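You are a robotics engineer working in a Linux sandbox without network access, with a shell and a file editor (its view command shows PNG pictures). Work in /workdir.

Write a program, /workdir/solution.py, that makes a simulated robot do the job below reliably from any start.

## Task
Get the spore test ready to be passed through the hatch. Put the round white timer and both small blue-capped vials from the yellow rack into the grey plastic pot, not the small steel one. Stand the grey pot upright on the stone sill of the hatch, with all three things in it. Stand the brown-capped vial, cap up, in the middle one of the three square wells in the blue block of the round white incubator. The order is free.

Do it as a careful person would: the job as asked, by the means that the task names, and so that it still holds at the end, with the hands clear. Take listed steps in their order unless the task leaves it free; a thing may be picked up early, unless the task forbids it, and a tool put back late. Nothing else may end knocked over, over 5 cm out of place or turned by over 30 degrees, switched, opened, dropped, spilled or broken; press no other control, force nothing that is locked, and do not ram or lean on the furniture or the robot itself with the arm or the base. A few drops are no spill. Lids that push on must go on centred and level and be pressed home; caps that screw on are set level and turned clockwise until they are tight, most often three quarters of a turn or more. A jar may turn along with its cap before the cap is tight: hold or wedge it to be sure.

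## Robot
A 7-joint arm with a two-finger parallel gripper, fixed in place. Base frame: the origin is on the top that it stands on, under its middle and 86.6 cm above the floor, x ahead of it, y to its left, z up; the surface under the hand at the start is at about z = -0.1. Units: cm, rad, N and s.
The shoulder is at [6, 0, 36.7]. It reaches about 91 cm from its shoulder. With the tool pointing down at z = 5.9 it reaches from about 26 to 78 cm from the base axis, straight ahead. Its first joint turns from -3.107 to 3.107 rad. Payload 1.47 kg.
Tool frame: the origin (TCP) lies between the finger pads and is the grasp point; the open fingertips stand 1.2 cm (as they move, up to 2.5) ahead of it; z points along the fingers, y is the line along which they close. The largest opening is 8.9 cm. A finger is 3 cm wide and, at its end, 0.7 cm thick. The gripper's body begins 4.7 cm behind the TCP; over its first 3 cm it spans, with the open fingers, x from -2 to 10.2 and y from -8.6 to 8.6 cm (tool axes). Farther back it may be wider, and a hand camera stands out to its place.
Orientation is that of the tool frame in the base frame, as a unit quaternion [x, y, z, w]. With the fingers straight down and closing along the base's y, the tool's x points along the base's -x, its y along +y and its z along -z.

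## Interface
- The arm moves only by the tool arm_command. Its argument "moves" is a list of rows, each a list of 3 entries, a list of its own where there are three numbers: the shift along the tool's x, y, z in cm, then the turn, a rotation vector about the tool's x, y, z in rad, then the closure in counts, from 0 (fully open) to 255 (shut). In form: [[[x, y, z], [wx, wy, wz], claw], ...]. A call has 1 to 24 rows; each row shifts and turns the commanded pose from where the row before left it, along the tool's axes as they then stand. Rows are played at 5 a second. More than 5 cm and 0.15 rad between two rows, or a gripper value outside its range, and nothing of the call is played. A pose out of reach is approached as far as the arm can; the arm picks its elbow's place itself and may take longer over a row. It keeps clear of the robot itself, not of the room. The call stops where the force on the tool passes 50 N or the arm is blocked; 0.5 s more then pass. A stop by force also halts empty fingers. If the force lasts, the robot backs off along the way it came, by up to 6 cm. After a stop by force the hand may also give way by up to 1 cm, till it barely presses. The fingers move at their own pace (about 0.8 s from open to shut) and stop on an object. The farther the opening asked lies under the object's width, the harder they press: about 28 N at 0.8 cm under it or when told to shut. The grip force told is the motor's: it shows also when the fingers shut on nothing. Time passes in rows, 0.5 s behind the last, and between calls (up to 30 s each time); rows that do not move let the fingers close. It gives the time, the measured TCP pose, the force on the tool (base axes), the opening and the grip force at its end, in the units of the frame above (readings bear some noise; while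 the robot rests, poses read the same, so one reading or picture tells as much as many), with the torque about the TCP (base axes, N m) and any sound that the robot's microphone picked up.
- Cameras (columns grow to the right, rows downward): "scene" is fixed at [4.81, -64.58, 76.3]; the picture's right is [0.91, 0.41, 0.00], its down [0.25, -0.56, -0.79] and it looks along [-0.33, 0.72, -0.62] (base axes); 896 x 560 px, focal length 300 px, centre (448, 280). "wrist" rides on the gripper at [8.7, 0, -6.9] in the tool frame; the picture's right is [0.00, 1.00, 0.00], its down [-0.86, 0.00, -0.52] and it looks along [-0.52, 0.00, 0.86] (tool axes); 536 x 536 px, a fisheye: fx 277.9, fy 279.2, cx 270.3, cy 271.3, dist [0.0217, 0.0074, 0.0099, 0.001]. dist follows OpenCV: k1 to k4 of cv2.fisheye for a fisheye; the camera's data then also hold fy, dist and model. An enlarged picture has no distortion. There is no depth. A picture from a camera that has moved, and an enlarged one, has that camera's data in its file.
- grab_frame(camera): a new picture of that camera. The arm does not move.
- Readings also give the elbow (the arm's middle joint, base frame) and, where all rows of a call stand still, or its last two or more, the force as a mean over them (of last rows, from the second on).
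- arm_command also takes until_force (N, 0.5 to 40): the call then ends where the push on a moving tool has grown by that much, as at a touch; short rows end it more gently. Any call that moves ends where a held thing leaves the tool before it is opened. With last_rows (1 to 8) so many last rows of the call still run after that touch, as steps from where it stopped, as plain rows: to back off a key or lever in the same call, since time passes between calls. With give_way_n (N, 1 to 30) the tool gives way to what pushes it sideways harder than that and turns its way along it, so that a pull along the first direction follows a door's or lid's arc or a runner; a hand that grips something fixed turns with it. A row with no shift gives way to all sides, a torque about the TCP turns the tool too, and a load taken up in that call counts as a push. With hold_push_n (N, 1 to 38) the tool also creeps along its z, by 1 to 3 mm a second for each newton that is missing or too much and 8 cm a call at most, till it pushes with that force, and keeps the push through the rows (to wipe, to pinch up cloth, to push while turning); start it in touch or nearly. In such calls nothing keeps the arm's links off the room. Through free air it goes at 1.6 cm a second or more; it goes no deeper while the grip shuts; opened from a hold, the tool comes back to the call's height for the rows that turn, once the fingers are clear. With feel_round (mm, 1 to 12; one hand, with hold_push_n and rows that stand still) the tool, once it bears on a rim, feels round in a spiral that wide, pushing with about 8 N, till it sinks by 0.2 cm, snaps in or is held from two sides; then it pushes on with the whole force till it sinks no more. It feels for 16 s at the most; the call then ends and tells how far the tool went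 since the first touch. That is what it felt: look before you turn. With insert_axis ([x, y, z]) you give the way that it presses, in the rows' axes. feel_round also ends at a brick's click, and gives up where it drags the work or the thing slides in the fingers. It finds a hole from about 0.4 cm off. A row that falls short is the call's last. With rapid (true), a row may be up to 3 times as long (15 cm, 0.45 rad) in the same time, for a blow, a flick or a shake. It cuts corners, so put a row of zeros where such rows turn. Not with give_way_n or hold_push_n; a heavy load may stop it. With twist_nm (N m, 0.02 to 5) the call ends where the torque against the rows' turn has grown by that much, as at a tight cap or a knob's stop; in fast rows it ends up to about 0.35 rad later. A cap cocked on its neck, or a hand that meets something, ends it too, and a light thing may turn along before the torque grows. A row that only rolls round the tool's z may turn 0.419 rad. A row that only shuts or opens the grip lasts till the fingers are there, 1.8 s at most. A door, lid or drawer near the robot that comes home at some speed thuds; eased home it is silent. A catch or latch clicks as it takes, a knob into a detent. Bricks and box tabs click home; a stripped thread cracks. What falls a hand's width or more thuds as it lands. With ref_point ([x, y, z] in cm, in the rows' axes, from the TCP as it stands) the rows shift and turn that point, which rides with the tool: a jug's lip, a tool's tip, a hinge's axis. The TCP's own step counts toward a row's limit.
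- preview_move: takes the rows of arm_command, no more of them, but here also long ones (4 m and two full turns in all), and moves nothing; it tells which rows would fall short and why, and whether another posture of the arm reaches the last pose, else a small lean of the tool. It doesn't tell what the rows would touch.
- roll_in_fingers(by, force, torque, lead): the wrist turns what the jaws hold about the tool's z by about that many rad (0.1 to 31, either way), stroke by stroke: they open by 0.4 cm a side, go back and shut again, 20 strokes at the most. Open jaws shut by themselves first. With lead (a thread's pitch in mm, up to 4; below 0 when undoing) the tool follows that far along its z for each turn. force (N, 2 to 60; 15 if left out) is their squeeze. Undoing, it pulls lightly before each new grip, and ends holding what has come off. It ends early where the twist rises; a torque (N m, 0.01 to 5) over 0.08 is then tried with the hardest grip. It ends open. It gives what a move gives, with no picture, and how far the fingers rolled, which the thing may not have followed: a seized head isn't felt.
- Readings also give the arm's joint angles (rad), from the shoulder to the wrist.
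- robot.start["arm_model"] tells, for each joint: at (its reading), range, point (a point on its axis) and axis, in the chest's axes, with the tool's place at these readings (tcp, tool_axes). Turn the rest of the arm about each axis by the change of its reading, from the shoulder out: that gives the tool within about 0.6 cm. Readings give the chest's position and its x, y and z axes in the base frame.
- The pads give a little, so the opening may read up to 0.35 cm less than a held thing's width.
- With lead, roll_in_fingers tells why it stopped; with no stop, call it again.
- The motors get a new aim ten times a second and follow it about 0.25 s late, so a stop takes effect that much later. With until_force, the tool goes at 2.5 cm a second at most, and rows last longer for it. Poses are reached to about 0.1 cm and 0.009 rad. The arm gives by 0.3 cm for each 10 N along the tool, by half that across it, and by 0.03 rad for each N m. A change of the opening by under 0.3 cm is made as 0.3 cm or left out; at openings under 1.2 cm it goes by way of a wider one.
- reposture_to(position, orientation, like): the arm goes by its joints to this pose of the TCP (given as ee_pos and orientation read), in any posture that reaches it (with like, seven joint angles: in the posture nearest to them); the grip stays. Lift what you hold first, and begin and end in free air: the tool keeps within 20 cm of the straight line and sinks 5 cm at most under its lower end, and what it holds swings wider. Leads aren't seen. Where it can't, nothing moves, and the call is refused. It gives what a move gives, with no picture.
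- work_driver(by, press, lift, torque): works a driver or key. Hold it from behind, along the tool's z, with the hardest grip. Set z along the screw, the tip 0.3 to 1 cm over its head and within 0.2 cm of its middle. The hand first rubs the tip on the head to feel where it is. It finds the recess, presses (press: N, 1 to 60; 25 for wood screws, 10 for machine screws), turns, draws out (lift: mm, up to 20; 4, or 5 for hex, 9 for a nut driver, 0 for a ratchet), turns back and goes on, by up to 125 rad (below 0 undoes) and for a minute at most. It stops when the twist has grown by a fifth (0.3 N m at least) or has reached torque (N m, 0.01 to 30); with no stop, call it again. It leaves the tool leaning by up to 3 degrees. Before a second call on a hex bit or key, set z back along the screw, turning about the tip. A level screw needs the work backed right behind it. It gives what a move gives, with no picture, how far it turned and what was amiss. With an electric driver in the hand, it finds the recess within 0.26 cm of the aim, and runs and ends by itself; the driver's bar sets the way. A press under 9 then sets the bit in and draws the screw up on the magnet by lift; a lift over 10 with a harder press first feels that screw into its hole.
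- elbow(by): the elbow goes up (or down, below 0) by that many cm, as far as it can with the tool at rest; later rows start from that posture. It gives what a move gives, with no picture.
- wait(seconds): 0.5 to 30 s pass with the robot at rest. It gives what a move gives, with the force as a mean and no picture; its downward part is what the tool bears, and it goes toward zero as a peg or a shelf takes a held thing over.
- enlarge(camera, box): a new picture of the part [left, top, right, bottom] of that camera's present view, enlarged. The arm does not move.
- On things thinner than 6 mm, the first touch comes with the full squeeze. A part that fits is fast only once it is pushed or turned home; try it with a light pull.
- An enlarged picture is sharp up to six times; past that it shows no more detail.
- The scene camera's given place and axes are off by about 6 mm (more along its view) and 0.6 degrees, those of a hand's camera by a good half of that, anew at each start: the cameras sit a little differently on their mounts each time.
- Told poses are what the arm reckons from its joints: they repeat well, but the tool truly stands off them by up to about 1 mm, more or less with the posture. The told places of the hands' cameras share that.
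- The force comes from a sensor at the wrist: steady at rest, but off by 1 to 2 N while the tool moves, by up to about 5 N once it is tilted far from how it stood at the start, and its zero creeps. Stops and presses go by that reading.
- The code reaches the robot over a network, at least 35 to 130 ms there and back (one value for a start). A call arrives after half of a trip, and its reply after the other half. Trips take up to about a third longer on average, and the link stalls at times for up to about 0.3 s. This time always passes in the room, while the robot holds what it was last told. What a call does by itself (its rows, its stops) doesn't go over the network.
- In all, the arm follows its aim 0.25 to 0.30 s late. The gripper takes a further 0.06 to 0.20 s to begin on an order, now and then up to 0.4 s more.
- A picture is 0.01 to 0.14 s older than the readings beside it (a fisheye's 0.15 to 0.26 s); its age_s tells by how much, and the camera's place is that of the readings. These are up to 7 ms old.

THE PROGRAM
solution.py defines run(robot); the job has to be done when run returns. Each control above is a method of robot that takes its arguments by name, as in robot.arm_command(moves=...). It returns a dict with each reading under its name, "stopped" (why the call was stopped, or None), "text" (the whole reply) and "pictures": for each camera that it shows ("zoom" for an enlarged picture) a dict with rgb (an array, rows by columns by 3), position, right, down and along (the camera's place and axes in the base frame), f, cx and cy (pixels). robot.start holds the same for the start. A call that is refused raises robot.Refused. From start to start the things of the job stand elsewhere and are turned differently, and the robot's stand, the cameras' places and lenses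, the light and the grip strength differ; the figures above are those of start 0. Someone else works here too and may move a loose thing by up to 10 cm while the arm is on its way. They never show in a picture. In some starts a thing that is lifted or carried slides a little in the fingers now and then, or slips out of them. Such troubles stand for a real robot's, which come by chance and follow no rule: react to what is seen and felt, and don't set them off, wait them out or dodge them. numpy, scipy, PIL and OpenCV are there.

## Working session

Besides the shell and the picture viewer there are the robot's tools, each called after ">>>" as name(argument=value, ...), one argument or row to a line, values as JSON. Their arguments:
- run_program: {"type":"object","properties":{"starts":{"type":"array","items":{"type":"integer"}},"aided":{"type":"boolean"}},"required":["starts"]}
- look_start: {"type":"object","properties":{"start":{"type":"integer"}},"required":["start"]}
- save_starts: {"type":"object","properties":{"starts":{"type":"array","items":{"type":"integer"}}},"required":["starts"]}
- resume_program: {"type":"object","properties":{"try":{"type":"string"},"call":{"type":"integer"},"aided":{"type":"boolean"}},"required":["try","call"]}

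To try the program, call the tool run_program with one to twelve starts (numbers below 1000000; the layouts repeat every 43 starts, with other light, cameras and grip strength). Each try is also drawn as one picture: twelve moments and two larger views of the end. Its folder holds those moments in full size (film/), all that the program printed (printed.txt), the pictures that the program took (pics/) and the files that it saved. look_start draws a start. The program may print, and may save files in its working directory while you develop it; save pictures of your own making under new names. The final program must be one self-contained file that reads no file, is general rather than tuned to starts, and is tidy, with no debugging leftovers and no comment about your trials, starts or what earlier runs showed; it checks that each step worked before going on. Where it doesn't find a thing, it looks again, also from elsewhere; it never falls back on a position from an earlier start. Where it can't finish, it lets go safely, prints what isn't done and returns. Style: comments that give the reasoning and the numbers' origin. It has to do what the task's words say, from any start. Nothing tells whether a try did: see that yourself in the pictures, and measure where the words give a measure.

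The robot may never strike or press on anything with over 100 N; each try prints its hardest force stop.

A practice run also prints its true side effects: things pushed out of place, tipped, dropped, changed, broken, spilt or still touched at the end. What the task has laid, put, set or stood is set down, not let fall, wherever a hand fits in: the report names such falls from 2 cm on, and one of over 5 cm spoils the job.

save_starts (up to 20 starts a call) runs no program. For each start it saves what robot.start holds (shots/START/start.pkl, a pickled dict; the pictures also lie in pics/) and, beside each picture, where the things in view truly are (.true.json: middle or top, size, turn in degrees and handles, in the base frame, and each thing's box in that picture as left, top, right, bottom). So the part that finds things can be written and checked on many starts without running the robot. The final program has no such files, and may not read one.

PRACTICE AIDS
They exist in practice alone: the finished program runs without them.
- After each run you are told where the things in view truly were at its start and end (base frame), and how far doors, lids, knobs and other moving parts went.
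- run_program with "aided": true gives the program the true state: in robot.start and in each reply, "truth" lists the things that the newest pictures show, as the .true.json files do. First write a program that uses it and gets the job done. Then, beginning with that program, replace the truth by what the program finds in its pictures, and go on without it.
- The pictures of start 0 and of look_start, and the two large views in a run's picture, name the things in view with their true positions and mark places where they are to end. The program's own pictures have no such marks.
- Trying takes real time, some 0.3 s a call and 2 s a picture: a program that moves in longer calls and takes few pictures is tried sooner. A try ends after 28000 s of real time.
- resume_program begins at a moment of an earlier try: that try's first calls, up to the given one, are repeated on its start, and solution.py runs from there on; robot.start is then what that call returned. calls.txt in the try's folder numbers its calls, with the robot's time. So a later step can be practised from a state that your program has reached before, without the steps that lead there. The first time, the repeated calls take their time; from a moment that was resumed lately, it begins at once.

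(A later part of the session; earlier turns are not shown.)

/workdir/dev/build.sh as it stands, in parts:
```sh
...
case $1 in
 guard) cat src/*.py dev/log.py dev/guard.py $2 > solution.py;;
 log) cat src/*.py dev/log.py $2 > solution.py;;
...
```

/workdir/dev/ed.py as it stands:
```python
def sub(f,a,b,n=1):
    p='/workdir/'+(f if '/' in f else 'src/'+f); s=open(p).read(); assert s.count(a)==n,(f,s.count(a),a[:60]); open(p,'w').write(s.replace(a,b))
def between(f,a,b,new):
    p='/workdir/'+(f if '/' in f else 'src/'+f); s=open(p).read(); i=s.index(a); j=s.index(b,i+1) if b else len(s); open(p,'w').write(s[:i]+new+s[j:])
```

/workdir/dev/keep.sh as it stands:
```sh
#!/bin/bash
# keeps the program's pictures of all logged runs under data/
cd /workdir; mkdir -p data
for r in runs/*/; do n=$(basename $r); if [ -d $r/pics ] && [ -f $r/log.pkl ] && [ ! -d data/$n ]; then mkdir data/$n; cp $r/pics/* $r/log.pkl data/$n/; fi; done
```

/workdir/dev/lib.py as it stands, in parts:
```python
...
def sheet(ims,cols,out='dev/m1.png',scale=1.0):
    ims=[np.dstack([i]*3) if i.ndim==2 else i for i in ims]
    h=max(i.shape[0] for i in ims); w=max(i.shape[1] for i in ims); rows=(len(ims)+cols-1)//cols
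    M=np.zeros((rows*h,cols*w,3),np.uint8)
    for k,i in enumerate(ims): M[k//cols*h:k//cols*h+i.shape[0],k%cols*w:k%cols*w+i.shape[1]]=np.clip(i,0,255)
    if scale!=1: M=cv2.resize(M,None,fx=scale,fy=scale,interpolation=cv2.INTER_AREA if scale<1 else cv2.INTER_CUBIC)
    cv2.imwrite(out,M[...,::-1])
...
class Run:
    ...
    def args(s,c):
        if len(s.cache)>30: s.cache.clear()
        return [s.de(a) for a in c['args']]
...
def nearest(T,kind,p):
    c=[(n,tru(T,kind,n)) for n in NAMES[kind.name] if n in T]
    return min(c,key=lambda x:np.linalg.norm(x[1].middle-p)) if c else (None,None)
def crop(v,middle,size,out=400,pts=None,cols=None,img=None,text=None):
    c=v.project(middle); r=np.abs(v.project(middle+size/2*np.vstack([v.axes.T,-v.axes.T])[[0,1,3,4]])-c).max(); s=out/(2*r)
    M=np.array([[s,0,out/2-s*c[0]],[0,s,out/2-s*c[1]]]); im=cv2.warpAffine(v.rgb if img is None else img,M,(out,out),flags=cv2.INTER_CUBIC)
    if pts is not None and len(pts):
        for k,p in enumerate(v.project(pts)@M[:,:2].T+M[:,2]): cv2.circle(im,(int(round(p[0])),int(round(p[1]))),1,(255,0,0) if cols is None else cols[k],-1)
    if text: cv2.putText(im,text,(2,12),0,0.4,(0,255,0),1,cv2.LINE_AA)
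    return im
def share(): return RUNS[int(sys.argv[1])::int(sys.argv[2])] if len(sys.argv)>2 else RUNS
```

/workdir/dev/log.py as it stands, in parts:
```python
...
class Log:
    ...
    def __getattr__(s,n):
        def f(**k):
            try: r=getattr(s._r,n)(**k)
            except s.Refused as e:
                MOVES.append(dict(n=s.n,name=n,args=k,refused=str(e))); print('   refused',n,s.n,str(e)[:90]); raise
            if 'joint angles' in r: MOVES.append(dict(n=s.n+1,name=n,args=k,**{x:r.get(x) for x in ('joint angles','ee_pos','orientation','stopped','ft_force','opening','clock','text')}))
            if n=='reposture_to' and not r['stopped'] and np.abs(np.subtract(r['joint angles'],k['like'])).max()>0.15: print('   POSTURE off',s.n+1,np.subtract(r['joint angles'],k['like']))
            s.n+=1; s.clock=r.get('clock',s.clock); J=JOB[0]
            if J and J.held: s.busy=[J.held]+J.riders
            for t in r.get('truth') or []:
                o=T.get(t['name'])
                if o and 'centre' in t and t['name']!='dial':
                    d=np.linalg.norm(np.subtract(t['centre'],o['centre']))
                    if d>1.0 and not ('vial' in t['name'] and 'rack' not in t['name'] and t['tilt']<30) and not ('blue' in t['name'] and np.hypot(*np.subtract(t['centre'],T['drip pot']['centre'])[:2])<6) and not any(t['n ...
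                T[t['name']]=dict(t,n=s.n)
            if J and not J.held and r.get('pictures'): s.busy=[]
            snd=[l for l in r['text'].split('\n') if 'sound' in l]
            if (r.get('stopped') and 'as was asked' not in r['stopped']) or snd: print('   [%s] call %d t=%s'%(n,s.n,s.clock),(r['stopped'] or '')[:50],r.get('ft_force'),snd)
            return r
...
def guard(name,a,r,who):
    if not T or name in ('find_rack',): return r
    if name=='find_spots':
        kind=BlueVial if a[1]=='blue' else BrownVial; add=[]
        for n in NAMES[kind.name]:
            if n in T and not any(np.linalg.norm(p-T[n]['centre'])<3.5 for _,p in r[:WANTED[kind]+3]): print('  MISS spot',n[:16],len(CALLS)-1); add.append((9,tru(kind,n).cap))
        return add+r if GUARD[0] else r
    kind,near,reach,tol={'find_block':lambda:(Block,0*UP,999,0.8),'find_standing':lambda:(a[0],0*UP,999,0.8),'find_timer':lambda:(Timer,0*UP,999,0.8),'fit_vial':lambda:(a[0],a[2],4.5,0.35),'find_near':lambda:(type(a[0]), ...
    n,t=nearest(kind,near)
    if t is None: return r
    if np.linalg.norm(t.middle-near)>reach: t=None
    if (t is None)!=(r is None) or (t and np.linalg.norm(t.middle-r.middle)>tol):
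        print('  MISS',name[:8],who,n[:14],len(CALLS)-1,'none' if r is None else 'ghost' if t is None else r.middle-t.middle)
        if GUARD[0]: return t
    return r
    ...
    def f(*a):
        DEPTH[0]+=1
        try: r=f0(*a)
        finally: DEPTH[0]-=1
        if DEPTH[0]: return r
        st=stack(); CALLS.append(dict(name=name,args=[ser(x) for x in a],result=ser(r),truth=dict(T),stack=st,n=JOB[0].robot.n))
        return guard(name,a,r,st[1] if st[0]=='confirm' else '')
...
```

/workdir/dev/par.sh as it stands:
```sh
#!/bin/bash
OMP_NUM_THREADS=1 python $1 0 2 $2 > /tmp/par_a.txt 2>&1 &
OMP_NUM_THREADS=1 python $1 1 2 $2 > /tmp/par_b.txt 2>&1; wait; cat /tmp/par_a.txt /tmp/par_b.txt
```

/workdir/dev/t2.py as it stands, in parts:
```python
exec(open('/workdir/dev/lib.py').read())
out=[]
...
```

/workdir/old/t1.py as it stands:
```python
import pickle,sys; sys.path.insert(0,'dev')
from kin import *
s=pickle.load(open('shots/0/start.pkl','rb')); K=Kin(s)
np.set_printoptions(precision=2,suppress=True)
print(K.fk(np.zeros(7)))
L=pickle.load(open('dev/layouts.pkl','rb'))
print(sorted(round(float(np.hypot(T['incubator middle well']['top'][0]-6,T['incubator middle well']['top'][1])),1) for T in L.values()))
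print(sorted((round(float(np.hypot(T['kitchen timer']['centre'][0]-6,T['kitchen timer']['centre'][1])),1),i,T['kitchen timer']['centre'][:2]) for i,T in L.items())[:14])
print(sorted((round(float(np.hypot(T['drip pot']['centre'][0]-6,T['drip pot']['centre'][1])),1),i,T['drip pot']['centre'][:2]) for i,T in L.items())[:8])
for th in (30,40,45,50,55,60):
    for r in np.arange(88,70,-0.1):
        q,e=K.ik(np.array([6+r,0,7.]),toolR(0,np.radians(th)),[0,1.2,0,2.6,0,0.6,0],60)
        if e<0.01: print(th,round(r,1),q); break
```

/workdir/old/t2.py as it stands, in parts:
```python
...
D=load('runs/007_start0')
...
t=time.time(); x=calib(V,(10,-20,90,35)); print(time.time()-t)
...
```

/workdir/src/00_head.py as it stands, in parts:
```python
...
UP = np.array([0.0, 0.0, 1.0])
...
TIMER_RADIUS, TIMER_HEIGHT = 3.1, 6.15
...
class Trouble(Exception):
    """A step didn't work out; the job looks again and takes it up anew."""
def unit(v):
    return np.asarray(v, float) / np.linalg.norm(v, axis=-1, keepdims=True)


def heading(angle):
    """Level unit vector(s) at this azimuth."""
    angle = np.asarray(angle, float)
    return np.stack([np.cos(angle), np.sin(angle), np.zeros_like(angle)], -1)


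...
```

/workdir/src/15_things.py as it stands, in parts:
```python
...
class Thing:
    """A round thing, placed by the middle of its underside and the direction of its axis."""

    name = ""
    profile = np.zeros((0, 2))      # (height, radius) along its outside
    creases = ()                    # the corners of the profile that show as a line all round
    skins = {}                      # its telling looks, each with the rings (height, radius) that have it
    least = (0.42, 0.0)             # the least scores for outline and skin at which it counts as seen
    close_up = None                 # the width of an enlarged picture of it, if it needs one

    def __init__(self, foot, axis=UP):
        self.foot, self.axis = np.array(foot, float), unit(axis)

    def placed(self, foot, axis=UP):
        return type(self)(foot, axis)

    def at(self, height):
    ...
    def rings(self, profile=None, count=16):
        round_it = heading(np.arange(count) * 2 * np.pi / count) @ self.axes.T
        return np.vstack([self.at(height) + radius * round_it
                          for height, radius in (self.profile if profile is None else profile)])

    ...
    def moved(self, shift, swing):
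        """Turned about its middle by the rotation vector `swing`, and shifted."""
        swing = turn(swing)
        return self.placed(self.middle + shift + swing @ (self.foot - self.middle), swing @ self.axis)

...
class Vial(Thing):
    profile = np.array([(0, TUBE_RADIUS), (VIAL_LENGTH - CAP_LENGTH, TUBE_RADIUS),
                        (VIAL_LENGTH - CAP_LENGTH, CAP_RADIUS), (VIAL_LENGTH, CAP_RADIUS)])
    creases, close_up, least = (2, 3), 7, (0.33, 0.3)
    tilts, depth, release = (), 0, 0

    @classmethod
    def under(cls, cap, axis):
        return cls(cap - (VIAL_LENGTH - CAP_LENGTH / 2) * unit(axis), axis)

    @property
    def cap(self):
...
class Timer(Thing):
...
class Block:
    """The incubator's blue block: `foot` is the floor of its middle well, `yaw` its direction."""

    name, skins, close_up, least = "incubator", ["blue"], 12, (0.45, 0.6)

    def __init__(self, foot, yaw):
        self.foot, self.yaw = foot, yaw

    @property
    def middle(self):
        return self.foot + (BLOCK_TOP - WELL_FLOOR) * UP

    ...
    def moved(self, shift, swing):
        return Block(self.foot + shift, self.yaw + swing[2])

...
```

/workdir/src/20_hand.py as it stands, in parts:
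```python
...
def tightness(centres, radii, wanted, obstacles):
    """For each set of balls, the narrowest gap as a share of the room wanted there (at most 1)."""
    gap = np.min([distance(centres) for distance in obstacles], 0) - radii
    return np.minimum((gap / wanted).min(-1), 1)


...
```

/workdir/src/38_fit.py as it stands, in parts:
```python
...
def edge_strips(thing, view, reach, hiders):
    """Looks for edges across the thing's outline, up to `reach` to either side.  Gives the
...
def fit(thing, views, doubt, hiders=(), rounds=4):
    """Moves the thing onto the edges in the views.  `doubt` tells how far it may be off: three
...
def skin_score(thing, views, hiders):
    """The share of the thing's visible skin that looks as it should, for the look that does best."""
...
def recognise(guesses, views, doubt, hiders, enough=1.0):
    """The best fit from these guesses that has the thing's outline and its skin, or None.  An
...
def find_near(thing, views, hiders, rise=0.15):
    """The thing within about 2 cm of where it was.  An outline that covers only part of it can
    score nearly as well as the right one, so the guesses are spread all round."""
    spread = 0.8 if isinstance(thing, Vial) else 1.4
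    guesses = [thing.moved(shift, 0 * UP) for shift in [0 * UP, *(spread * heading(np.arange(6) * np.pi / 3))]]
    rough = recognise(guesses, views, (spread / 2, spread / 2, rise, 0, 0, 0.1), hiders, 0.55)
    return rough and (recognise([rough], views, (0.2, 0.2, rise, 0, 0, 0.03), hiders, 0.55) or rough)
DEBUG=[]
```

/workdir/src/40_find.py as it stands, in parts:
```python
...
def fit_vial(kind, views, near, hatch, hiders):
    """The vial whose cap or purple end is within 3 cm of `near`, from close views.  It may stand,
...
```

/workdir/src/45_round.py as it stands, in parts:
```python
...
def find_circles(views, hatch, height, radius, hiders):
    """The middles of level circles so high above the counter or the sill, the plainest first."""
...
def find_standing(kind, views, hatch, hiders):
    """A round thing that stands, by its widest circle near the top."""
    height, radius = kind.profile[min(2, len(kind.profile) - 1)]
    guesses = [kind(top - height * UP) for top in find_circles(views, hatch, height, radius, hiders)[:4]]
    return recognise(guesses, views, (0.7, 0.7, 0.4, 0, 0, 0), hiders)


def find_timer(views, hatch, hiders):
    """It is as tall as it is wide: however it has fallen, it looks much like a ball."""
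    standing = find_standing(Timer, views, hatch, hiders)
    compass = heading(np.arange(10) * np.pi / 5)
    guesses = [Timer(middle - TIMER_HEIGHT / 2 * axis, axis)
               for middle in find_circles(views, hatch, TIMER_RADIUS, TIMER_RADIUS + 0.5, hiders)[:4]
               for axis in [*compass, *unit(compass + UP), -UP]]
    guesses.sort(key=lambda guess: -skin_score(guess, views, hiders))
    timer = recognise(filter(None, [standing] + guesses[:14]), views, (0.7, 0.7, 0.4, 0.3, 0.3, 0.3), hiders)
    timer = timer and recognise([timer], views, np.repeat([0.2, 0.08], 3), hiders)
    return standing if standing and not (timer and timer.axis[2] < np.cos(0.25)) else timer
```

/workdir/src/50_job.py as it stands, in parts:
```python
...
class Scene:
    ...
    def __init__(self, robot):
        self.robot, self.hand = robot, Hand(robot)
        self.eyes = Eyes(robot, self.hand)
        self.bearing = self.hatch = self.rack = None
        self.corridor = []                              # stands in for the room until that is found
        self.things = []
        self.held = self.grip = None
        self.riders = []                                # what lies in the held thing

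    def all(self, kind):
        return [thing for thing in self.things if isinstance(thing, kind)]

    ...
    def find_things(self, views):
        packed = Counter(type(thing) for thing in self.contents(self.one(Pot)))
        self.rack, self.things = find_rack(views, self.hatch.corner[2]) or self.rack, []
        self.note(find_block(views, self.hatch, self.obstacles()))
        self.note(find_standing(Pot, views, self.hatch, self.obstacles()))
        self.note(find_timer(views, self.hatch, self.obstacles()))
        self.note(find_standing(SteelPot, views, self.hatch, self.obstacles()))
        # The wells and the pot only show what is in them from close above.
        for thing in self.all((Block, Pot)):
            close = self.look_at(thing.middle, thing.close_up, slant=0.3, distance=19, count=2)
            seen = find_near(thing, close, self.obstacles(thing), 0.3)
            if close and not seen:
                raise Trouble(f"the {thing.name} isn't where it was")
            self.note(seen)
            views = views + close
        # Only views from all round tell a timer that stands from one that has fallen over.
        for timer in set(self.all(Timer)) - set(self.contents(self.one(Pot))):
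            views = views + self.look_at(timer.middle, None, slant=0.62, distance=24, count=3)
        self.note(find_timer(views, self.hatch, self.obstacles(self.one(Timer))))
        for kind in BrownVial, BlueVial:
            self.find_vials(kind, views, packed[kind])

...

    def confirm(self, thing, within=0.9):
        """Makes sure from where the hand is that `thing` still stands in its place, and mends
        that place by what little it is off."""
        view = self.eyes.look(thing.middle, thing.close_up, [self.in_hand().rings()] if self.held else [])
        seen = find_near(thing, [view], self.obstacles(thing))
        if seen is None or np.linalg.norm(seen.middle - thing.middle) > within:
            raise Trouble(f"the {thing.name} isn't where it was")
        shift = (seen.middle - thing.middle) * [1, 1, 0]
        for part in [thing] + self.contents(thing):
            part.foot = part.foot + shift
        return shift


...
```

>>> run_program(
  starts=[0,1,2,3,4,6],
  aided=true,
)

```text
start 0: the program ran to its end; ended at 597 s after 355 calls; force stops 0; side effects: none; picture: runs/022_start0/film.png
truly, at the start (base frame, cm): kitchen timer middle [41.3, -9.9, 1.6], turned -23.0 degrees; drip pot middle [41.4, 25.1, 2.9], turned -12.0 degrees; blue-capped control spore vial middle [51.2, 0.4, 3.3], turned 1.0 degrees; blue-capped processed spore vial middle [55.4, 0.5, 3.3], turned 1.0 degrees; brown-capped processed spore vial middle [47.0, 0.3, 3.3], turned 1.0 degrees; incubator middle well top [82.9, 17.2, 3.9], turned 1.0 degrees; vial rack middle [53.3, 0.4, 1.4], turned 1.0 degrees; gallipot middle [59.7, 24.6, 2.1], turned 1.0 degrees; dial middle [41.3, -9.9, 4.6], turned to 0.0 degrees (shut 0.0, open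 355.0)
truly, at the end (base frame, cm): drip pot middle [29.2, 49.3, 10.7], turned -38.0 degrees; hatch sill top [7.1, 49.3, 7.7], turned 1.0 degrees; brown-capped processed spore vial middle [82.9, 17.1, 6.7], turned 16.0 degrees; incubator middle well top [82.9, 17.2, 3.9], turned 1.0 degrees; vial rack middle [53.3, 0.4, 1.4], turned 1.0 degrees; gallipot middle [59.7, 24.6, 2.1], turned 1.0 degrees
truly, parts that move: dial turns from 0 (shut) to 355 (open) degrees: 0 at the start, 0 to 0.4 on the way, 0.3 at the end; sealer jaw turns from 0 (shut) to 36 (open) degrees: 36 at the start, 36 to 36 on the way, 36 at the end
faults {'timer': 'tip'}
  MISS spot brown-capped pro 12
   POSTURE off 81 [-0.13 -0.    0.08 -0.01 -0.2   0.01  0.17]
INJECT timer tip! at [ 42.37 -10.22  11.81] call 115
Looking again: injected.
  MISS spot brown-capped pro 32
   POSTURE off 338 [-0.33  0.    0.33  0.   -0.01 -0.    0.  ]
  MISS spot brown-capped pro 64
brown 1.23 dz-0.14; timer 6.13 dz10.69; timer 6.19 dz-0.13; timer 6.16 dz0.29; blue- 1.23 dz0.14; blue- 1.23 dz0.62; grey  0.28 dz-0.30; end t 597.1 calls 355 pics 81 cpu 82

start 1: the program ran to its end; ended at 1012 s after 610 calls; force stops 0; side effects: none; picture: runs/022_start1/film.png
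truly, at the start (base frame, cm): kitchen timer middle [10.9, -41.4, 1.6], turned 53.0 degrees; drip pot middle [30.3, -5.6, 2.9], turned -143.0 degrees; blue-capped control spore vial middle [29.2, -39.6, 3.3], turned -46.0 degrees; blue-capped processed spore vial middle [32.1, -42.6, 3.3], turned -46.0 degrees; hatch sill top [35.7, 26.0, 7.7], turned -46.0 degrees; brown-capped processed spore vial middle [26.3, -36.5, 3.3], turned -46.0 degrees; incubator middle well top [62.9, -51.8, 3.9], turned -46.0 degrees; vial rack middle [30.6, -41.1, 1.4], turned -46.0 degrees; dial middle [10.9, -41.4, 4.7], turned to 0.0 degrees (shut 0.0, open 355.0)
truly, at the end (base frame, cm): kitchen timer middle [12.2, -47.7, 1.6], turned 51.0 degrees; drip pot middle [51.1, 9.5, 10.7], turned -175.0 degrees; blue-capped control spore vial middle [50.8, 5.6, 10.9], turned -177.0 degrees; hatch sill top [35.7, 26.0, 7.7], turned -46.0 degrees; brown-capped processed spore vial middle [62.8, -51.8, 6.7], turned -30.0 degrees; incubator middle well top [62.9, -51.8, 3.9], turned -46.0 degrees; vial rack middle [30.6, -41.1, 1.4], turned -46.0 degrees; dial middle [12.2, -47.7, 4.7], turned to 0.1 degrees (shut 0.0, open 355.0); gallipot middle [52.8, -29.6, 2.1], turned -46.0 degrees
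truly, parts that move: dial turns from 0 (shut) to 355 (open) degrees: 0 at the start, 0 to 0.1 on the way, 0.1 at the end; sealer jaw turns from 0 (shut) to 36 (open) degrees: 36 at the start, 36 to 36 on the way, 36 at the end
faults {'timer': 'tip'}
  MISS spot brown-capped pro 12
   POSTURE off 83 [ 0.14 -0.   -0.09  0.    0.24  0.01 -0.2 ]
  MISS find_nea take kitchen timer 20 none
Looking again: the timer isn't where it was.
  MISS spot brown-capped pro 32
INJECT timer tip! at [ 11.07 -42.44  11.72] call 211
Looking again: injected.
  MISS spot brown-capped pro 48
  MISS find_nea take kitchen timer 52 none
Looking again: the timer isn't where it was.
  MISS spot brown-capped pro 64
  MISS find_nea take kitchen timer 68 none
Looking again: the timer isn't where it was.
  MISS spot brown-capped pro 80
   POSTURE off 509 [ 0.29  0.   -0.29 -0.    0.02  0.   -0.01]
  MISS spot brown-capped pro 105
Not done: the grey pot isn't filled.
Not done: the timer isn't in the grey pot.
Not done: the grey pot isn't standing on the sill.
brown 1.20 dz-0.18; timer 6.19 dz8.92; blue- 1.20 dz0.01; blue- 1.20 dz0.05; grey  0.76 dz-0.27; end t 1011.7 calls 610 pics 149 cpu 159

start 2: the program ran to its end; ended at 652 s after 367 calls; force stops 0; side effects: none; picture: runs/022_start2/film.png
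truly, at the start (base frame, cm): kitchen timer middle [22.6, -24.6, 0.8], turned -151.0 degrees; drip pot middle [21.4, 12.0, 2.2], turned -21.0 degrees; blue-capped control spore vial middle [50.7, -11.4, 2.5], turned -5.0 degrees; blue-capped processed spore vial middle [54.9, -11.8, 2.5], turned -5.0 degrees; hatch sill top [12.3, 42.1, 6.9], turned -5.0 degrees; brown-capped processed spore vial middle [46.6, -11.1, 2.5], turned -5.0 degrees; incubator middle well top [84.1, 1.7, 3.1], turned -5.0 degrees; hatch right bolt middle [50.4, 27.5, 56.4], slid to 0.0 (shut 0.0, open 4.0)
truly, at the end (base frame, cm): drip pot middle [34.9, 39.7, 10.0], turned -52.0 degrees; blue-capped control spore vial middle [38.5, 38.4, 10.1], turned 1.0 degrees; blue-capped processed spore vial middle [38.2, 40.8, 10.1], turned 22.0 degrees; hatch sill top [12.3, 42.1, 6.9], turned -5.0 degrees; brown-capped processed spore vial middle [84.2, 1.7, 5.9], turned 10.0 degrees; incubator middle well top [84.1, 1.7, 3.1], turned -5.0 degrees; vial rack middle [52.8, -11.6, 0.6], turned -5.0 degrees; gallipot middle [61.9, 11.7, 1.3], turned -5.0 degrees
truly, parts that move: hatch right bolt slides from 0 (shut) to 40 (open) mm: 0 at the start, 0 to 0 on the way, 0 at the end; dial turns from 0 (shut) to 355 (open) degrees: 0 at the start, 0 to 0.2 on the way, 0 at the end; sealer jaw turns from 0 (shut) to 36 (open) degrees: 36 at the start, 36 to 36 on the way, 36 at the end
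faults {'timer': 'tip'}
  MISS find_tim  kitchen timer 4 [-0.86 -0.51  0.15]
   POSTURE off 46 [ 0.18 -0.   -0.19  0.   -0.   -0.   -0.  ]
  MISS spot brown-capped pro 12
INJECT timer tip! at [ 23.13 -25.6   11.15] call 122
Looking again: injected.
   POSTURE off 171 [ 0.15 -0.   -0.16 -0.   -0.   -0.    0.  ]
  MISS spot brown-capped pro 32
  MISS spot brown-capped pro 64
brown 1.20 dz-0.08; timer 6.19 dz11.08; timer 6.19 dz0.01; timer 6.17 dz0.25; blue- 1.20 dz0.11; blue- 1.20 dz0.40; grey  0.29 dz-0.20; end t 651.9 calls 367 pics 81 cpu 88

start 3: the program ran to its end; ended at 1075 s after 610 calls; force stops 0; side effects: none; picture: runs/022_start3/film.png
truly, at the start (base frame, cm): kitchen timer middle [22.2, -7.7, 1.1], turned -133.0 degrees; drip pot middle [52.7, 10.4, 2.4], turned -5.0 degrees; blue-capped control spore vial middle [58.4, -7.5, 2.8], turned 2.0 degrees; blue-capped processed spore vial middle [62.6, -7.4, 2.8], turned 2.0 degrees; brown-capped processed spore vial middle [54.2, -7.6, 2.8], turned 2.0 degrees; incubator middle well top [90.1, 9.4, 3.4], turned 2.0 degrees; dial middle [22.2, -7.7, 4.1], turned to 0.0 degrees (shut 0.0, open 355.0); vial rack middle [60.5, -7.4, 0.9], turned 2.0 degrees
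truly, at the end (base frame, cm): kitchen timer middle [22.2, -7.7, 1.1], turned -133.0 degrees; drip pot middle [36.6, 41.6, 10.2], turned -81.0 degrees; hatch sill top [14.2, 41.3, 7.2], turned 2.0 degrees; brown-capped processed spore vial middle [90.0, 9.3, 6.2], turned 20.0 degrees; incubator middle well top [90.1, 9.4, 3.4], turned 2.0 degrees; dial middle [22.2, -7.7, 4.1], turned to 0.0 degrees (shut 0.0, open 355.0); vial rack middle [60.5, -7.4, 0.9], turned 2.0 degrees; gallipot middle [66.9, 16.7, 1.6], turned 2.0 degrees
truly, parts that move: dial turns from 0 (shut) to 355 (open) degrees: 0 at the start, 0 to 0 on the way, 0 at the end; sealer jaw turns from 0 (shut) to 36 (open) degrees: 36 at the start, 36 to 36 on the way, 36 at the end
faults {'timer': 'tip'}
  MISS spot brown-capped pro 12
  MISS find_nea take kitchen timer 20 none
Looking again: the timer isn't where it was.
  MISS find_tim  kitchen timer 24 [-0.79 -0.01  0.13]
  MISS spot brown-capped pro 32
  MISS find_nea take kitchen timer 36 none
Looking again: the timer isn't where it was.
  MISS spot brown-capped pro 48
  MISS find_nea take kitchen timer 52 none
Looking again: the timer isn't where it was.
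  MISS spot brown-capped pro 64
  MISS find_nea take kitchen timer 68 none
Looking again: the timer isn't where it was.
  MISS spot brown-capped pro 80
   POSTURE off 579 [-0.16 -0.    0.16 -0.    0.01  0.   -0.  ]
   POSTURE off 589 [ 0.19 -0.   -0.19  0.   -0.01 -0.    0.01]
  MISS spot brown-capped pro 105
Not done: the grey pot isn't filled.
Not done: the timer isn't in the grey pot.
Not done: the grey pot isn't standing on the sill.
brown 1.16 dz-0.12; blue- 1.24 dz0.18; blue- 1.24 dz0.11; grey  0.89 dz-0.19; end t 1074.8 calls 610 pics 149 cpu 181

start 4: the program ran to its end; ended at 621 s after 377 calls; force stops 0; side effects: none; picture: runs/022_start4/film.png
truly, at the start (base frame, cm): kitchen timer middle [28.0, -13.0, 0.8], turned 117.0 degrees; drip pot middle [48.0, -13.2, 2.1], turned -18.0 degrees; blue-capped control spore vial middle [35.5, -38.0, 2.5], turned -43.0 degrees; blue-capped processed spore vial middle [38.6, -40.9, 2.5], turned -43.0 degrees; hatch sill top [38.7, 27.8, 6.9], turned -43.0 degrees; brown-capped processed spore vial middle [32.5, -35.1, 2.5], turned -43.0 degrees; incubator middle well top [69.8, -48.4, 3.1], turned -43.0 degrees; vial rack middle [37.1, -39.4, 0.6], turned -43.0 degrees; dial middle [28.0, -13.0, 3.9], turned to 0.0 degrees (shut 0.0, open 355.0)
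truly, at the end (base frame, cm): kitchen timer middle [53.7, 13.3, 9.0], turned -107.0 degrees; drip pot middle [54.4, 12.2, 9.9], turned -55.0 degrees; blue-capped processed spore vial middle [54.1, 8.0, 10.1], turned 34.0 degrees; hatch sill top [38.7, 27.8, 6.9], turned -43.0 degrees; brown-capped processed spore vial middle [69.7, -48.5, 5.9], turned -9.0 degrees; incubator middle well top [69.8, -48.4, 3.1], turned -43.0 degrees; vial rack middle [37.1, -39.4, 0.6], turned -43.0 degrees; gallipot middle [58.6, -26.8, 1.3], turned -43.0 degrees
truly, parts that move: dial turns from 0 (shut) to 355 (open) degrees: 0 at the start, 0 to 0.2 on the way, 0.2 at the end
faults {'timer': 'tip'}
  MISS spot brown-capped pro 12
INJECT timer tip! at [ 28.97 -13.6   11.07] call 122
Looking again: injected.
   refused reposture_to 165 it found no way there; nothing moved
   refused reposture_to 166 it found no way there; nothing moved
   refused reposture_to 167 it found no way there; nothing moved
   refused reposture_to 168 it found no way there; nothing moved
  MISS spot brown-capped pro 64
brown 1.16 dz0.02; timer 6.21 dz11.06; timer 6.12 dz0.49; timer 6.21 dz0.27; blue- 1.21 dz0.67; blue- 1.24 dz0.64; grey  0.56 dz0.81; end t 620.9 calls 373 pics 81 cpu 89

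start 6: the program ran to its end; ended at 956 s after 585 calls; force stops 0; side effects: none; picture: runs/022_start6/film.png
truly, at the start (base frame, cm): kitchen timer middle [12.4, -16.5, 1.1], turned -98.0 degrees; drip pot middle [34.9, -6.6, 2.4], turned 140.0 degrees; blue-capped control spore vial middle [38.4, -37.9, 2.8], turned -45.0 degrees; blue-capped processed spore vial middle [41.4, -40.8, 2.8], turned -45.0 degrees; hatch sill top [43.0, 27.9, 7.2], turned -45.0 degrees; brown-capped processed spore vial middle [35.4, -34.9, 2.8], turned -45.0 degrees; incubator middle well top [72.5, -49.0, 3.4], turned -45.0 degrees; vial rack middle [39.9, -39.3, 0.9], turned -45.0 degrees; gallipot middle [61.7, -27.2, 1.6], turned -45.0 degrees; dial middle [12.4, -16.5, 4.2], turned to 0.0 degrees (shut 0.0, open 355.0); hatch right bolt middle [63.0, -7.7, 56.6], slid to 0.0 (shut 0.0, open 4.0)
truly, at the end (base frame, cm): kitchen timer middle [12.4, -16.5, 1.1], turned -98.0 degrees; drip pot middle [57.8, 11.8, 10.2], turned 43.0 degrees; hatch sill top [43.0, 27.9, 7.2], turned -45.0 degrees; brown-capped processed spore vial middle [72.3, -48.9, 6.2], turned -30.0 degrees; incubator middle well top [72.5, -49.0, 3.4], turned -45.0 degrees; dial middle [12.4, -16.5, 4.2], turned to 0.0 degrees (shut 0.0, open 355.0); vial rack middle [39.9, -39.3, 0.9], turned -45.0 degrees; gallipot middle [61.7, -27.2, 1.6], turned -45.0 degrees
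truly, parts that move: dial turns from 0 (shut) to 355 (open) degrees: 0 at the start, 0 to 0 on the way, 0 at the end; hatch right bolt slides from 0 (shut) to 40 (open) mm: 0 at the start, 0 to 0 on the way, 0 at the end; sealer jaw turns from 0 (shut) to 36 (open) degrees: 36 at the start, 36 to 36 on the way, 36 at the end
faults {'timer': 'tip'}
  MISS find_tim  kitchen timer 4 [-0.56  0.7   0.09]
   POSTURE off 38 [ 0.16 -0.   -0.16  0.   -0.01  0.    0.01]
  MISS spot brown-capped pro 12
  MISS find_nea take kitchen timer 20 none
Looking again: the timer isn't where it was.
  MISS find_tim  kitchen timer 24 [-0.46  0.72  0.25]
  MISS spot brown-capped pro 32
  MISS find_nea take kitchen timer 36 none
Looking again: the timer isn't where it was.
  MISS spot brown-capped pro 48
  MISS fit_vial  blue-capped co 50 [-0.24  0.22 -0.26]
  MISS find_nea take kitchen timer 52 none
Looking again: the timer isn't where it was.
  MISS find_tim  kitchen timer 56 [-0.48  0.75  0.17]
  MISS spot brown-capped pro 64
  MISS find_nea take kitchen timer 68 none
Looking again: the timer isn't where it was.
  MISS find_tim  kitchen timer 72 [-0.47  0.75  0.22]
  MISS spot brown-capped pro 80
  MISS fit_vial  blue-capped co 82 [-0.23  0.22 -0.27]
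   POSTURE off 488 [-0.22  0.    0.22 -0.   -0.01  0.    0.01]
   POSTURE off 549 [-0.21 -0.    0.21 -0.   -0.    0.    0.  ]
   POSTURE off 559 [ 0.16 -0.   -0.15  0.   -0.    0.    0.01]
   refused reposture_to 562 it found no way there; nothing moved
   refused reposture_to 563 it found no way there; nothing moved
   POSTURE off 564 [ 0.17 -0.01 -0.17  0.01 -0.01 -0.01  0.01]
   refused reposture_to 564 it found no way there; nothing moved
   POSTURE off 565 [ 0.16 -0.01 -0.16  0.   -0.03 -0.01  0.02]
   refused reposture_to 565 it found no way there; nothing moved
  MISS spot brown-capped pro 105
Not done: the grey pot isn't filled.
Not done: the timer isn't in the grey pot.
Not done: the grey pot isn't standing on the sill.
brown 1.24 dz0.02; blue- 1.24 dz0.07; blue- 1.24 dz-0.12; grey  0.71 dz-0.10; end t 955.8 calls 581 pics 141 cpu 169
```

```bash
cd /workdir && dev/keep.sh; python - <<'E'
exec(open('/workdir/dev/ed.py').read())
sub('dev/log.py',"    if name=='find_spots':\n","    if name=='find_spots':\n        if a[1]=='purple': return r\n")
sub('dev/log.py',"k['like'])).max()>0.15","k['like'])).max()>0.4")
E
cat > /tmp/a.py <<'E'
exec(open('/workdir/dev/lib.py').read())
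ims=[]
for name,i in (('022_start1',20),('022_start1',52),('022_start3',20),('022_start6',20),('022_start0',20),('022_start2',20)):
    R=Run(name); c=R.calls[i]; a=R.args(c); DEBUG.clear(); r=find_near(*a); D=np.array(DEBUG); print(name,D[D[:,0].argmax()],D[0])
    v=a[1][0]; t=a[0]; pts,steps,e=edge_strips(t,v,0.05,a[2])
    ims+=[crop(v,t.middle,14,400,pts,[(255,0,0) if x<0.4 else (0,255,0) for x in e[:,16:25].max(1)],text=name)]
sheet(ims,3)
E
OMP_NUM_THREADS=1 python /tmp/a.py; cat dev/t2.py dev/t2s.py
```

```text
022_start1 [0.52 0.41] [0.52 0.4 ]
022_start1 [0.51 0.39] [0.51 0.39]
022_start3 [0.53 0.28] [0.53 0.28]
022_start6 [0.5  0.24] [0.49 0.23]
022_start0 [0.55 0.3 ] [0.55 0.29]
022_start2 [0.54 0.57] [0.54 0.58]
exec(open('/workdir/dev/lib.py').read())
out=[]
for d in share():
    R=Run(d); prev=None
    for i,c in enumerate(R.calls):
        if c['name'] not in('recognise','find_near') or not c['truth']: prev=None; continue
        a=R.args(c); who=c['stack'][1] if c['stack'][0]=='confirm' else 'close'
        if c['name']=='recognise': a=[a[0][0],a[1],a[3]]+[0.3]*(who=='close')
        g=a[0]; DEBUG.clear(); t0=time.process_time(); F=find_near(*a); n,t=nearest(c['truth'],type(g),g.middle); dbg=DEBUG[-1] if F else max(DEBUG,default=(0,0))
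        if who=='take' and prev=='take': who='take2'
        prev=who; G=F or g
        out.append((SHORT[n],who,R.name,i,F is not None,np.linalg.norm(t.middle-g.middle),np.hypot(*(G.middle-t.middle)[:2]),np.linalg.norm(G.middle-g.middle),*dbg[:2],time.process_time()-t0))
pickle.dump(out,open('/tmp/o%s.pkl'%sys.argv[1],'wb'))
import pickle,numpy as np
O=pickle.load(open('/tmp/o0.pkl','rb'))+pickle.load(open('/tmp/o1.pkl','rb'))
for key in sorted({o[:2] for o in O}):
    rows=[o for o in O if o[:2]==key and o[5]<1.5]; A=np.array([o[4:] for o in rows],float)
    print(key,len(A),'ok',int(A[:,0].sum()),'err med %.2f max %.2f'%(np.median(A[:,2]),A[:,2].max()),'shift %.2f %.2f'%(np.median(A[:,3]),A[:,3].max()),'score min %.2f med %.2f'%(A[:,4].min(),np.median(A[:,4])),'skin min %.2f med %.2f'%(A[:,5].min(),np.median(A[:,5])),'t%.1f'%A[:,6].mean(),'worst',rows[A[:,4].argmin()][2:4])
for o in O:
    if o[5]>=1.5: print('moved',o[:5],np.round(o[5:],2))
```

View /workdir/dev/m1.png

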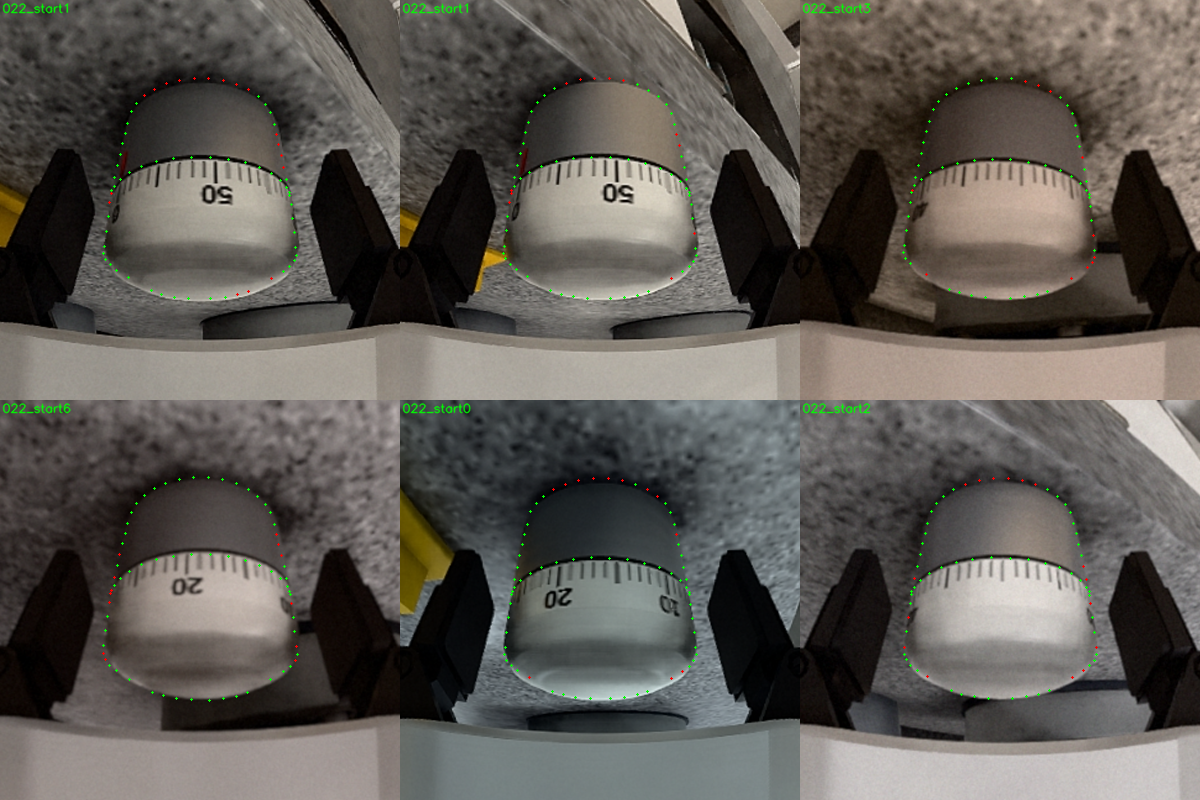

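```bash
cd /workdir && python - <<'E'
exec(open('/workdir/dev/ed.py').read())
sub('15_things.py','''    close_up = None  ''','''    enough = 0.42                   # the outline's score that does without the skin, where it is expected
    close_up = None  ''')
sub('15_things.py','creases, close_up, least = (2, 3), 7, (0.33, 0.3)','creases, close_up, least, enough = (2, 3), 7, (0.33, 0.3), 0.55')
sub('15_things.py','name, skins, close_up, least = "incubator", ["blue"], 12, (0.45, 0.6)','name, skins, close_up, least, enough = "incubator", ["blue"], 12, (0.45, 0.6), 0.55')
sub('38_fit.py','hiders, 0.55)','hiders, thing.enough)',2)
sub('50_job.py','''            if close and not seen:
                raise Trouble(f"the {thing.name} isn't where it was")
''','''            if close and not seen:
                self.doubt(thing)
''')
sub('50_job.py','''            raise Trouble(f"the {thing.name} isn't where it was")
        shift =''','''            self.doubt(thing)
            seen = thing
        shift =''')
sub('50_job.py','''    def confirm(self''','''    def doubt(self, thing):
        """A thing that a close look misses has been moved.  But if it was missed here before and
        then found here again, it is the close look that errs, as it may in the hand's shadow."""
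        if all(np.linalg.norm(thing.middle - place) > 0.6 for place in self.doubted):
            self.doubted.append(thing.middle)
            raise Trouble(f"the {thing.name} isn't where it was")

    def confirm(self''')
sub('50_job.py','''        self.held = self.grip = None
''','''        self.doubted = []                               # places where a close look missed a thing
        self.held = self.grip = None
''')
E
cat > /tmp/b.py <<'E'
exec(open('/workdir/dev/lib.py').read())
for d in share():
    if os.path.basename(d)<'022': continue
    R=Run(d)
    for i,c in enumerate(R.calls[:45]):
        if c['name']=='find_timer' and len(c['args'][0][1])>10:
            a=R.args(c); n,t=nearest(c['truth'],Timer,0*UP); s=find_standing(Timer,*a); r=find_timer(*a)
            compass=heading(np.arange(10)*np.pi/5); F=[fit(Timer(t.middle-3.07*x,x),a[0],(0.7,0.7,0.4,0.3,0.3,0.3),a[2]) for x in [*compass,*unit(compass+UP),-UP]]
            W=max((sc+0.25*skin_score(f,a[0],a[2])) for f,sc in F if f.axis@t.axis<0.95)
            print('#',R.name,i,len(a[0]),'true z %.2f'%t.axis[2],'err %.2f %.2f'%(np.linalg.norm(r.middle-t.middle),np.arccos(min(1,r.axis@t.axis))),'merit %.2f'%(r.q[0]+0.25*r.q[1]),'standing',s and np.round(s.q[0]+0.25*s.q[1],2),'best wrong %.2f'%W)
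E
time dev/par.sh /tmp/b.py
```

```text
# 022_0 8 13 true z 1.00 err 0.03 0.00 merit 0.88 standing 0.88 best wrong 0.74
# 022_0 28 13 true z 0.00 err 0.08 0.04 merit 0.87 standing None best wrong 0.61
# 022_2 8 13 true z 1.00 err 0.14 0.00 merit 0.92 standing 0.92 best wrong 0.81
# 022_2 28 13 true z 0.00 err 0.16 0.04 merit 0.86 standing 0.64 best wrong 0.66
# 022_4 8 13 true z 1.00 err 0.12 0.00 merit 0.91 standing 0.91 best wrong 0.80
# 022_4 28 13 true z 0.00 err 0.23 0.01 merit 0.83 standing None best wrong 0.64
# 022_1 8 13 true z 1.00 err 0.04 0.00 merit 0.92 standing 0.92 best wrong 0.80
# 022_1 28 13 true z 1.00 err 0.05 0.00 merit 0.90 standing 0.9 best wrong 0.81
# 022_1 44 13 true z 1.00 err 0.08 0.00 merit 0.93 standing 0.93 best wrong 0.77
# 022_3 8 13 true z 1.00 err 0.06 0.00 merit 0.90 standing 0.9 best wrong 0.79
# 022_3 28 13 true z 1.00 err 0.06 0.00 merit 0.90 standing 0.9 best wrong 0.79
# 022_3 44 13 true z 1.00 err 0.05 0.00 merit 0.89 standing 0.89 best wrong 0.78
# 022_6 8 13 true z 1.00 err 0.17 0.00 merit 0.91 standing 0.91 best wrong 0.81
# 022_6 28 11 true z 1.00 err 0.14 0.00 merit 0.88 standing 0.88 best wrong 0.79
# 022_6 44 11 true z 1.00 err 0.13 0.00 merit 0.89 standing 0.89 best wrong 0.79
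real	1m32.283s
user	2m25.074s
sys	0m1.295s
```

```bash
cd /workdir && python - <<'E'
exec(open('/workdir/dev/ed.py').read())
between('45_round.py','def find_timer',None,'''def find_timer(views, hatch, hiders):
    """It is as tall as it is wide: however it may have fallen, it looks much like a ball."""
    standing = find_standing(Timer, views, hatch, hiders)
    if standing and skin_score(standing, views, hiders) > 0.8:
        return standing
    compass = heading(np.arange(10) * np.pi / 5)
    guesses = [Timer(middle - TIMER_HEIGHT / 2 * axis, axis)
               for middle in find_circles(views, hatch, TIMER_RADIUS, TIMER_RADIUS + 0.5, hiders)[:4]
               for axis in [*compass, *unit(compass + UP), -UP]]
    guesses.sort(key=lambda guess: -skin_score(guess, views, hiders))
    fallen = recognise(guesses[:14], views, (0.7, 0.7, 0.4, 0.3, 0.3, 0.3), hiders)
    if fallen and fallen.axis[2] < np.cos(0.25):
        return recognise(filter(None, [standing, fallen]), views, np.repeat([0.2, 0.05], 3), hiders)
    return standing or fallen
''')
E
cat dev/t1.py dev/v1.py
```

```text
exec(open('/workdir/dev/lib.py').read())
Q=[]
for d in share():
    if len(sys.argv)>3 and os.path.basename(d)<sys.argv[3]: continue
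    R=Run(d); s=''
    for i,c in enumerate(R.calls[:150]):
        if c['name']!='fit_vial' or not c['truth']: continue
        a=R.args(c); DEBUG.clear(); F=fit_vial(*a); n,t=nearest(c['truth'],a[0],a[2]-UP); tl=c['truth'][n]['tilt']
        if np.linalg.norm(t.middle-a[2])>4.5 or np.linalg.norm(t.middle-c['truth']['drip pot']['centre'])<6:
            s+=' |%d '%i+('-' if F is None else 'GHOST %.2f %.2f'%F.q); continue
        e=F and F.middle-t.middle
        if F and np.hypot(*e[:2])<0.25 and abs(e[2])<0.35 and abs(np.degrees(np.arccos(F.axis[2]))-tl)<4.5: Q.append(F.q); continue
        s+=' |%d '%i+SHORT[n]+(' NONE' if F is None else ' %.2f %+.2f'%(np.hypot(*e[:2]),e[2])+' t%.0f/%d'%(np.degrees(np.arccos(F.axis[2])),tl)+' q%.2f,%.2f'%F.q)
    if s: print(R.name,s,flush=True)
print('good',len(Q),np.percentile(Q,[0,2,10,50],axis=0).T)
exec(open('/workdir/dev/lib.py').read())
ims=[]
for x in sys.argv[1:]:
    rn,i=x.split(':'); R=Run(rn.replace('_','_start')); c=R.calls[int(i)]; a=R.args(c); DEBUG.clear(); F=fit_vial(*a)
    print(x,' '.join('%.2f/%.1f'%d for d in DEBUG),[(round(float(v),1),(p-a[2]).round(1).tolist()) for v,p in find_spots(a[1],a[0].colour,a[3],a[4])])
    t=nearest(c['truth'],a[0],a[2])[1] if c['truth'] else F or a[0].under(a[2],UP); print('true tilt',c['truth'] and c['truth'][nearest(c['truth'],a[0],a[2])[0]]['tilt'],F and (F.middle-t.middle,F.axis))
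    for v in a[1]:
        img=v.rgb.copy()
        for look,col in ((a[0].colour,(0,255,0)),('purple',(0,255,255))): img[cv2.morphologyEx(np.uint8(v.mask(look)>0.5),cv2.MORPH_GRADIENT,np.ones((2,2)))>0]=col
        ims.append(crop(v,t.middle,9,310,F and F.outline(v.place)[0],img=img,text=x))
sheet(ims,4)
```

```bash
cd /workdir && cat > /tmp/a.py <<'E'
exec(open('/workdir/dev/lib.py').read())
ims=[]
for x in sys.argv[1:]:
    rn,i=x.split(':'); R=Run(rn.replace('_','_start')); c=R.calls[int(i)]; a=R.args(c); DEBUG.clear(); F=fit_vial(*a)
    blk=c['truth']['incubator middle well']['top']; pot=c['truth']['drip pot']['centre']
    print(x,a[0].name,a[2],'from block',a[2]-blk,'from pot',a[2]-pot,F and (F.middle,F.axis,np.array(F.q),'gap',tightness(F.rings(),0,1,a[4])))
    for v in a[1]: ims.append(crop(v,a[2],11,250,F and edge_strips(F,v,0.1,a[4])[0],text=x))
sheet(ims,5)
E
OMP_NUM_THREADS=1 python /tmp/a.py 015_24:59 015_27:44 015_5:44 020_51:94 020_51:132
```

```text
015_24:59 blue-capped vial [ 63.7  -52.55   1.35] from block [-4.4  -4.65 -2.55] from pot [ 28.6  -48.15  -1.55] (array([ 64.62, -51.54,  -1.52]), array([-0.2 , -0.36,  0.91]), array([0.53, 0.66], dtype=float32), 'gap', np.float64(-3.621762990203905))
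015_27:44 blue-capped vial [61.37  3.86  9.4 ] from block [-9.33 58.76  5.6 ] from pot [ 5.17 -1.24 -1.2 ] (array([59.65,  5.06,  9.32]), array([0.14, 0.99, 0.01]), array([0.56, 1.  ], dtype=float32), 'gap', np.float64(-0.3810414767828599))
015_5:44 blue-capped vial [59.26  7.38  9.3 ] from block [-9.44 59.38  5.4 ] from pot [ 5.06 -1.52 -1.4 ] (array([57.3 ,  7.62,  9.28]), array([0.31, 0.94, 0.13]), array([0.55, 1.  ], dtype=float32), 'gap', np.float64(-0.2069311343267975))
020_51:94 blue-capped vial [ 65.58 -60.39   0.58] from block [-3.92 -4.69 -3.02] from pot [ 20.08 -39.99  -2.02] (array([ 65.97, -59.79,  -1.47]), array([-0.31,  0.04,  0.95]), array([0.65, 1.  ]), 'gap', np.float64(-3.623433962967553))
020_51:132 blue-capped vial [ 65.54 -60.34   0.58] from block [-3.96 -4.64 -3.02] from pot [ 20.14 -40.04  -2.02] (array([ 65.89, -59.84,  -1.5 ]), array([-0.24,  0.01,  0.97]), array([0.58, 1.  ]), 'gap', np.float64(-3.670007744611226))
```

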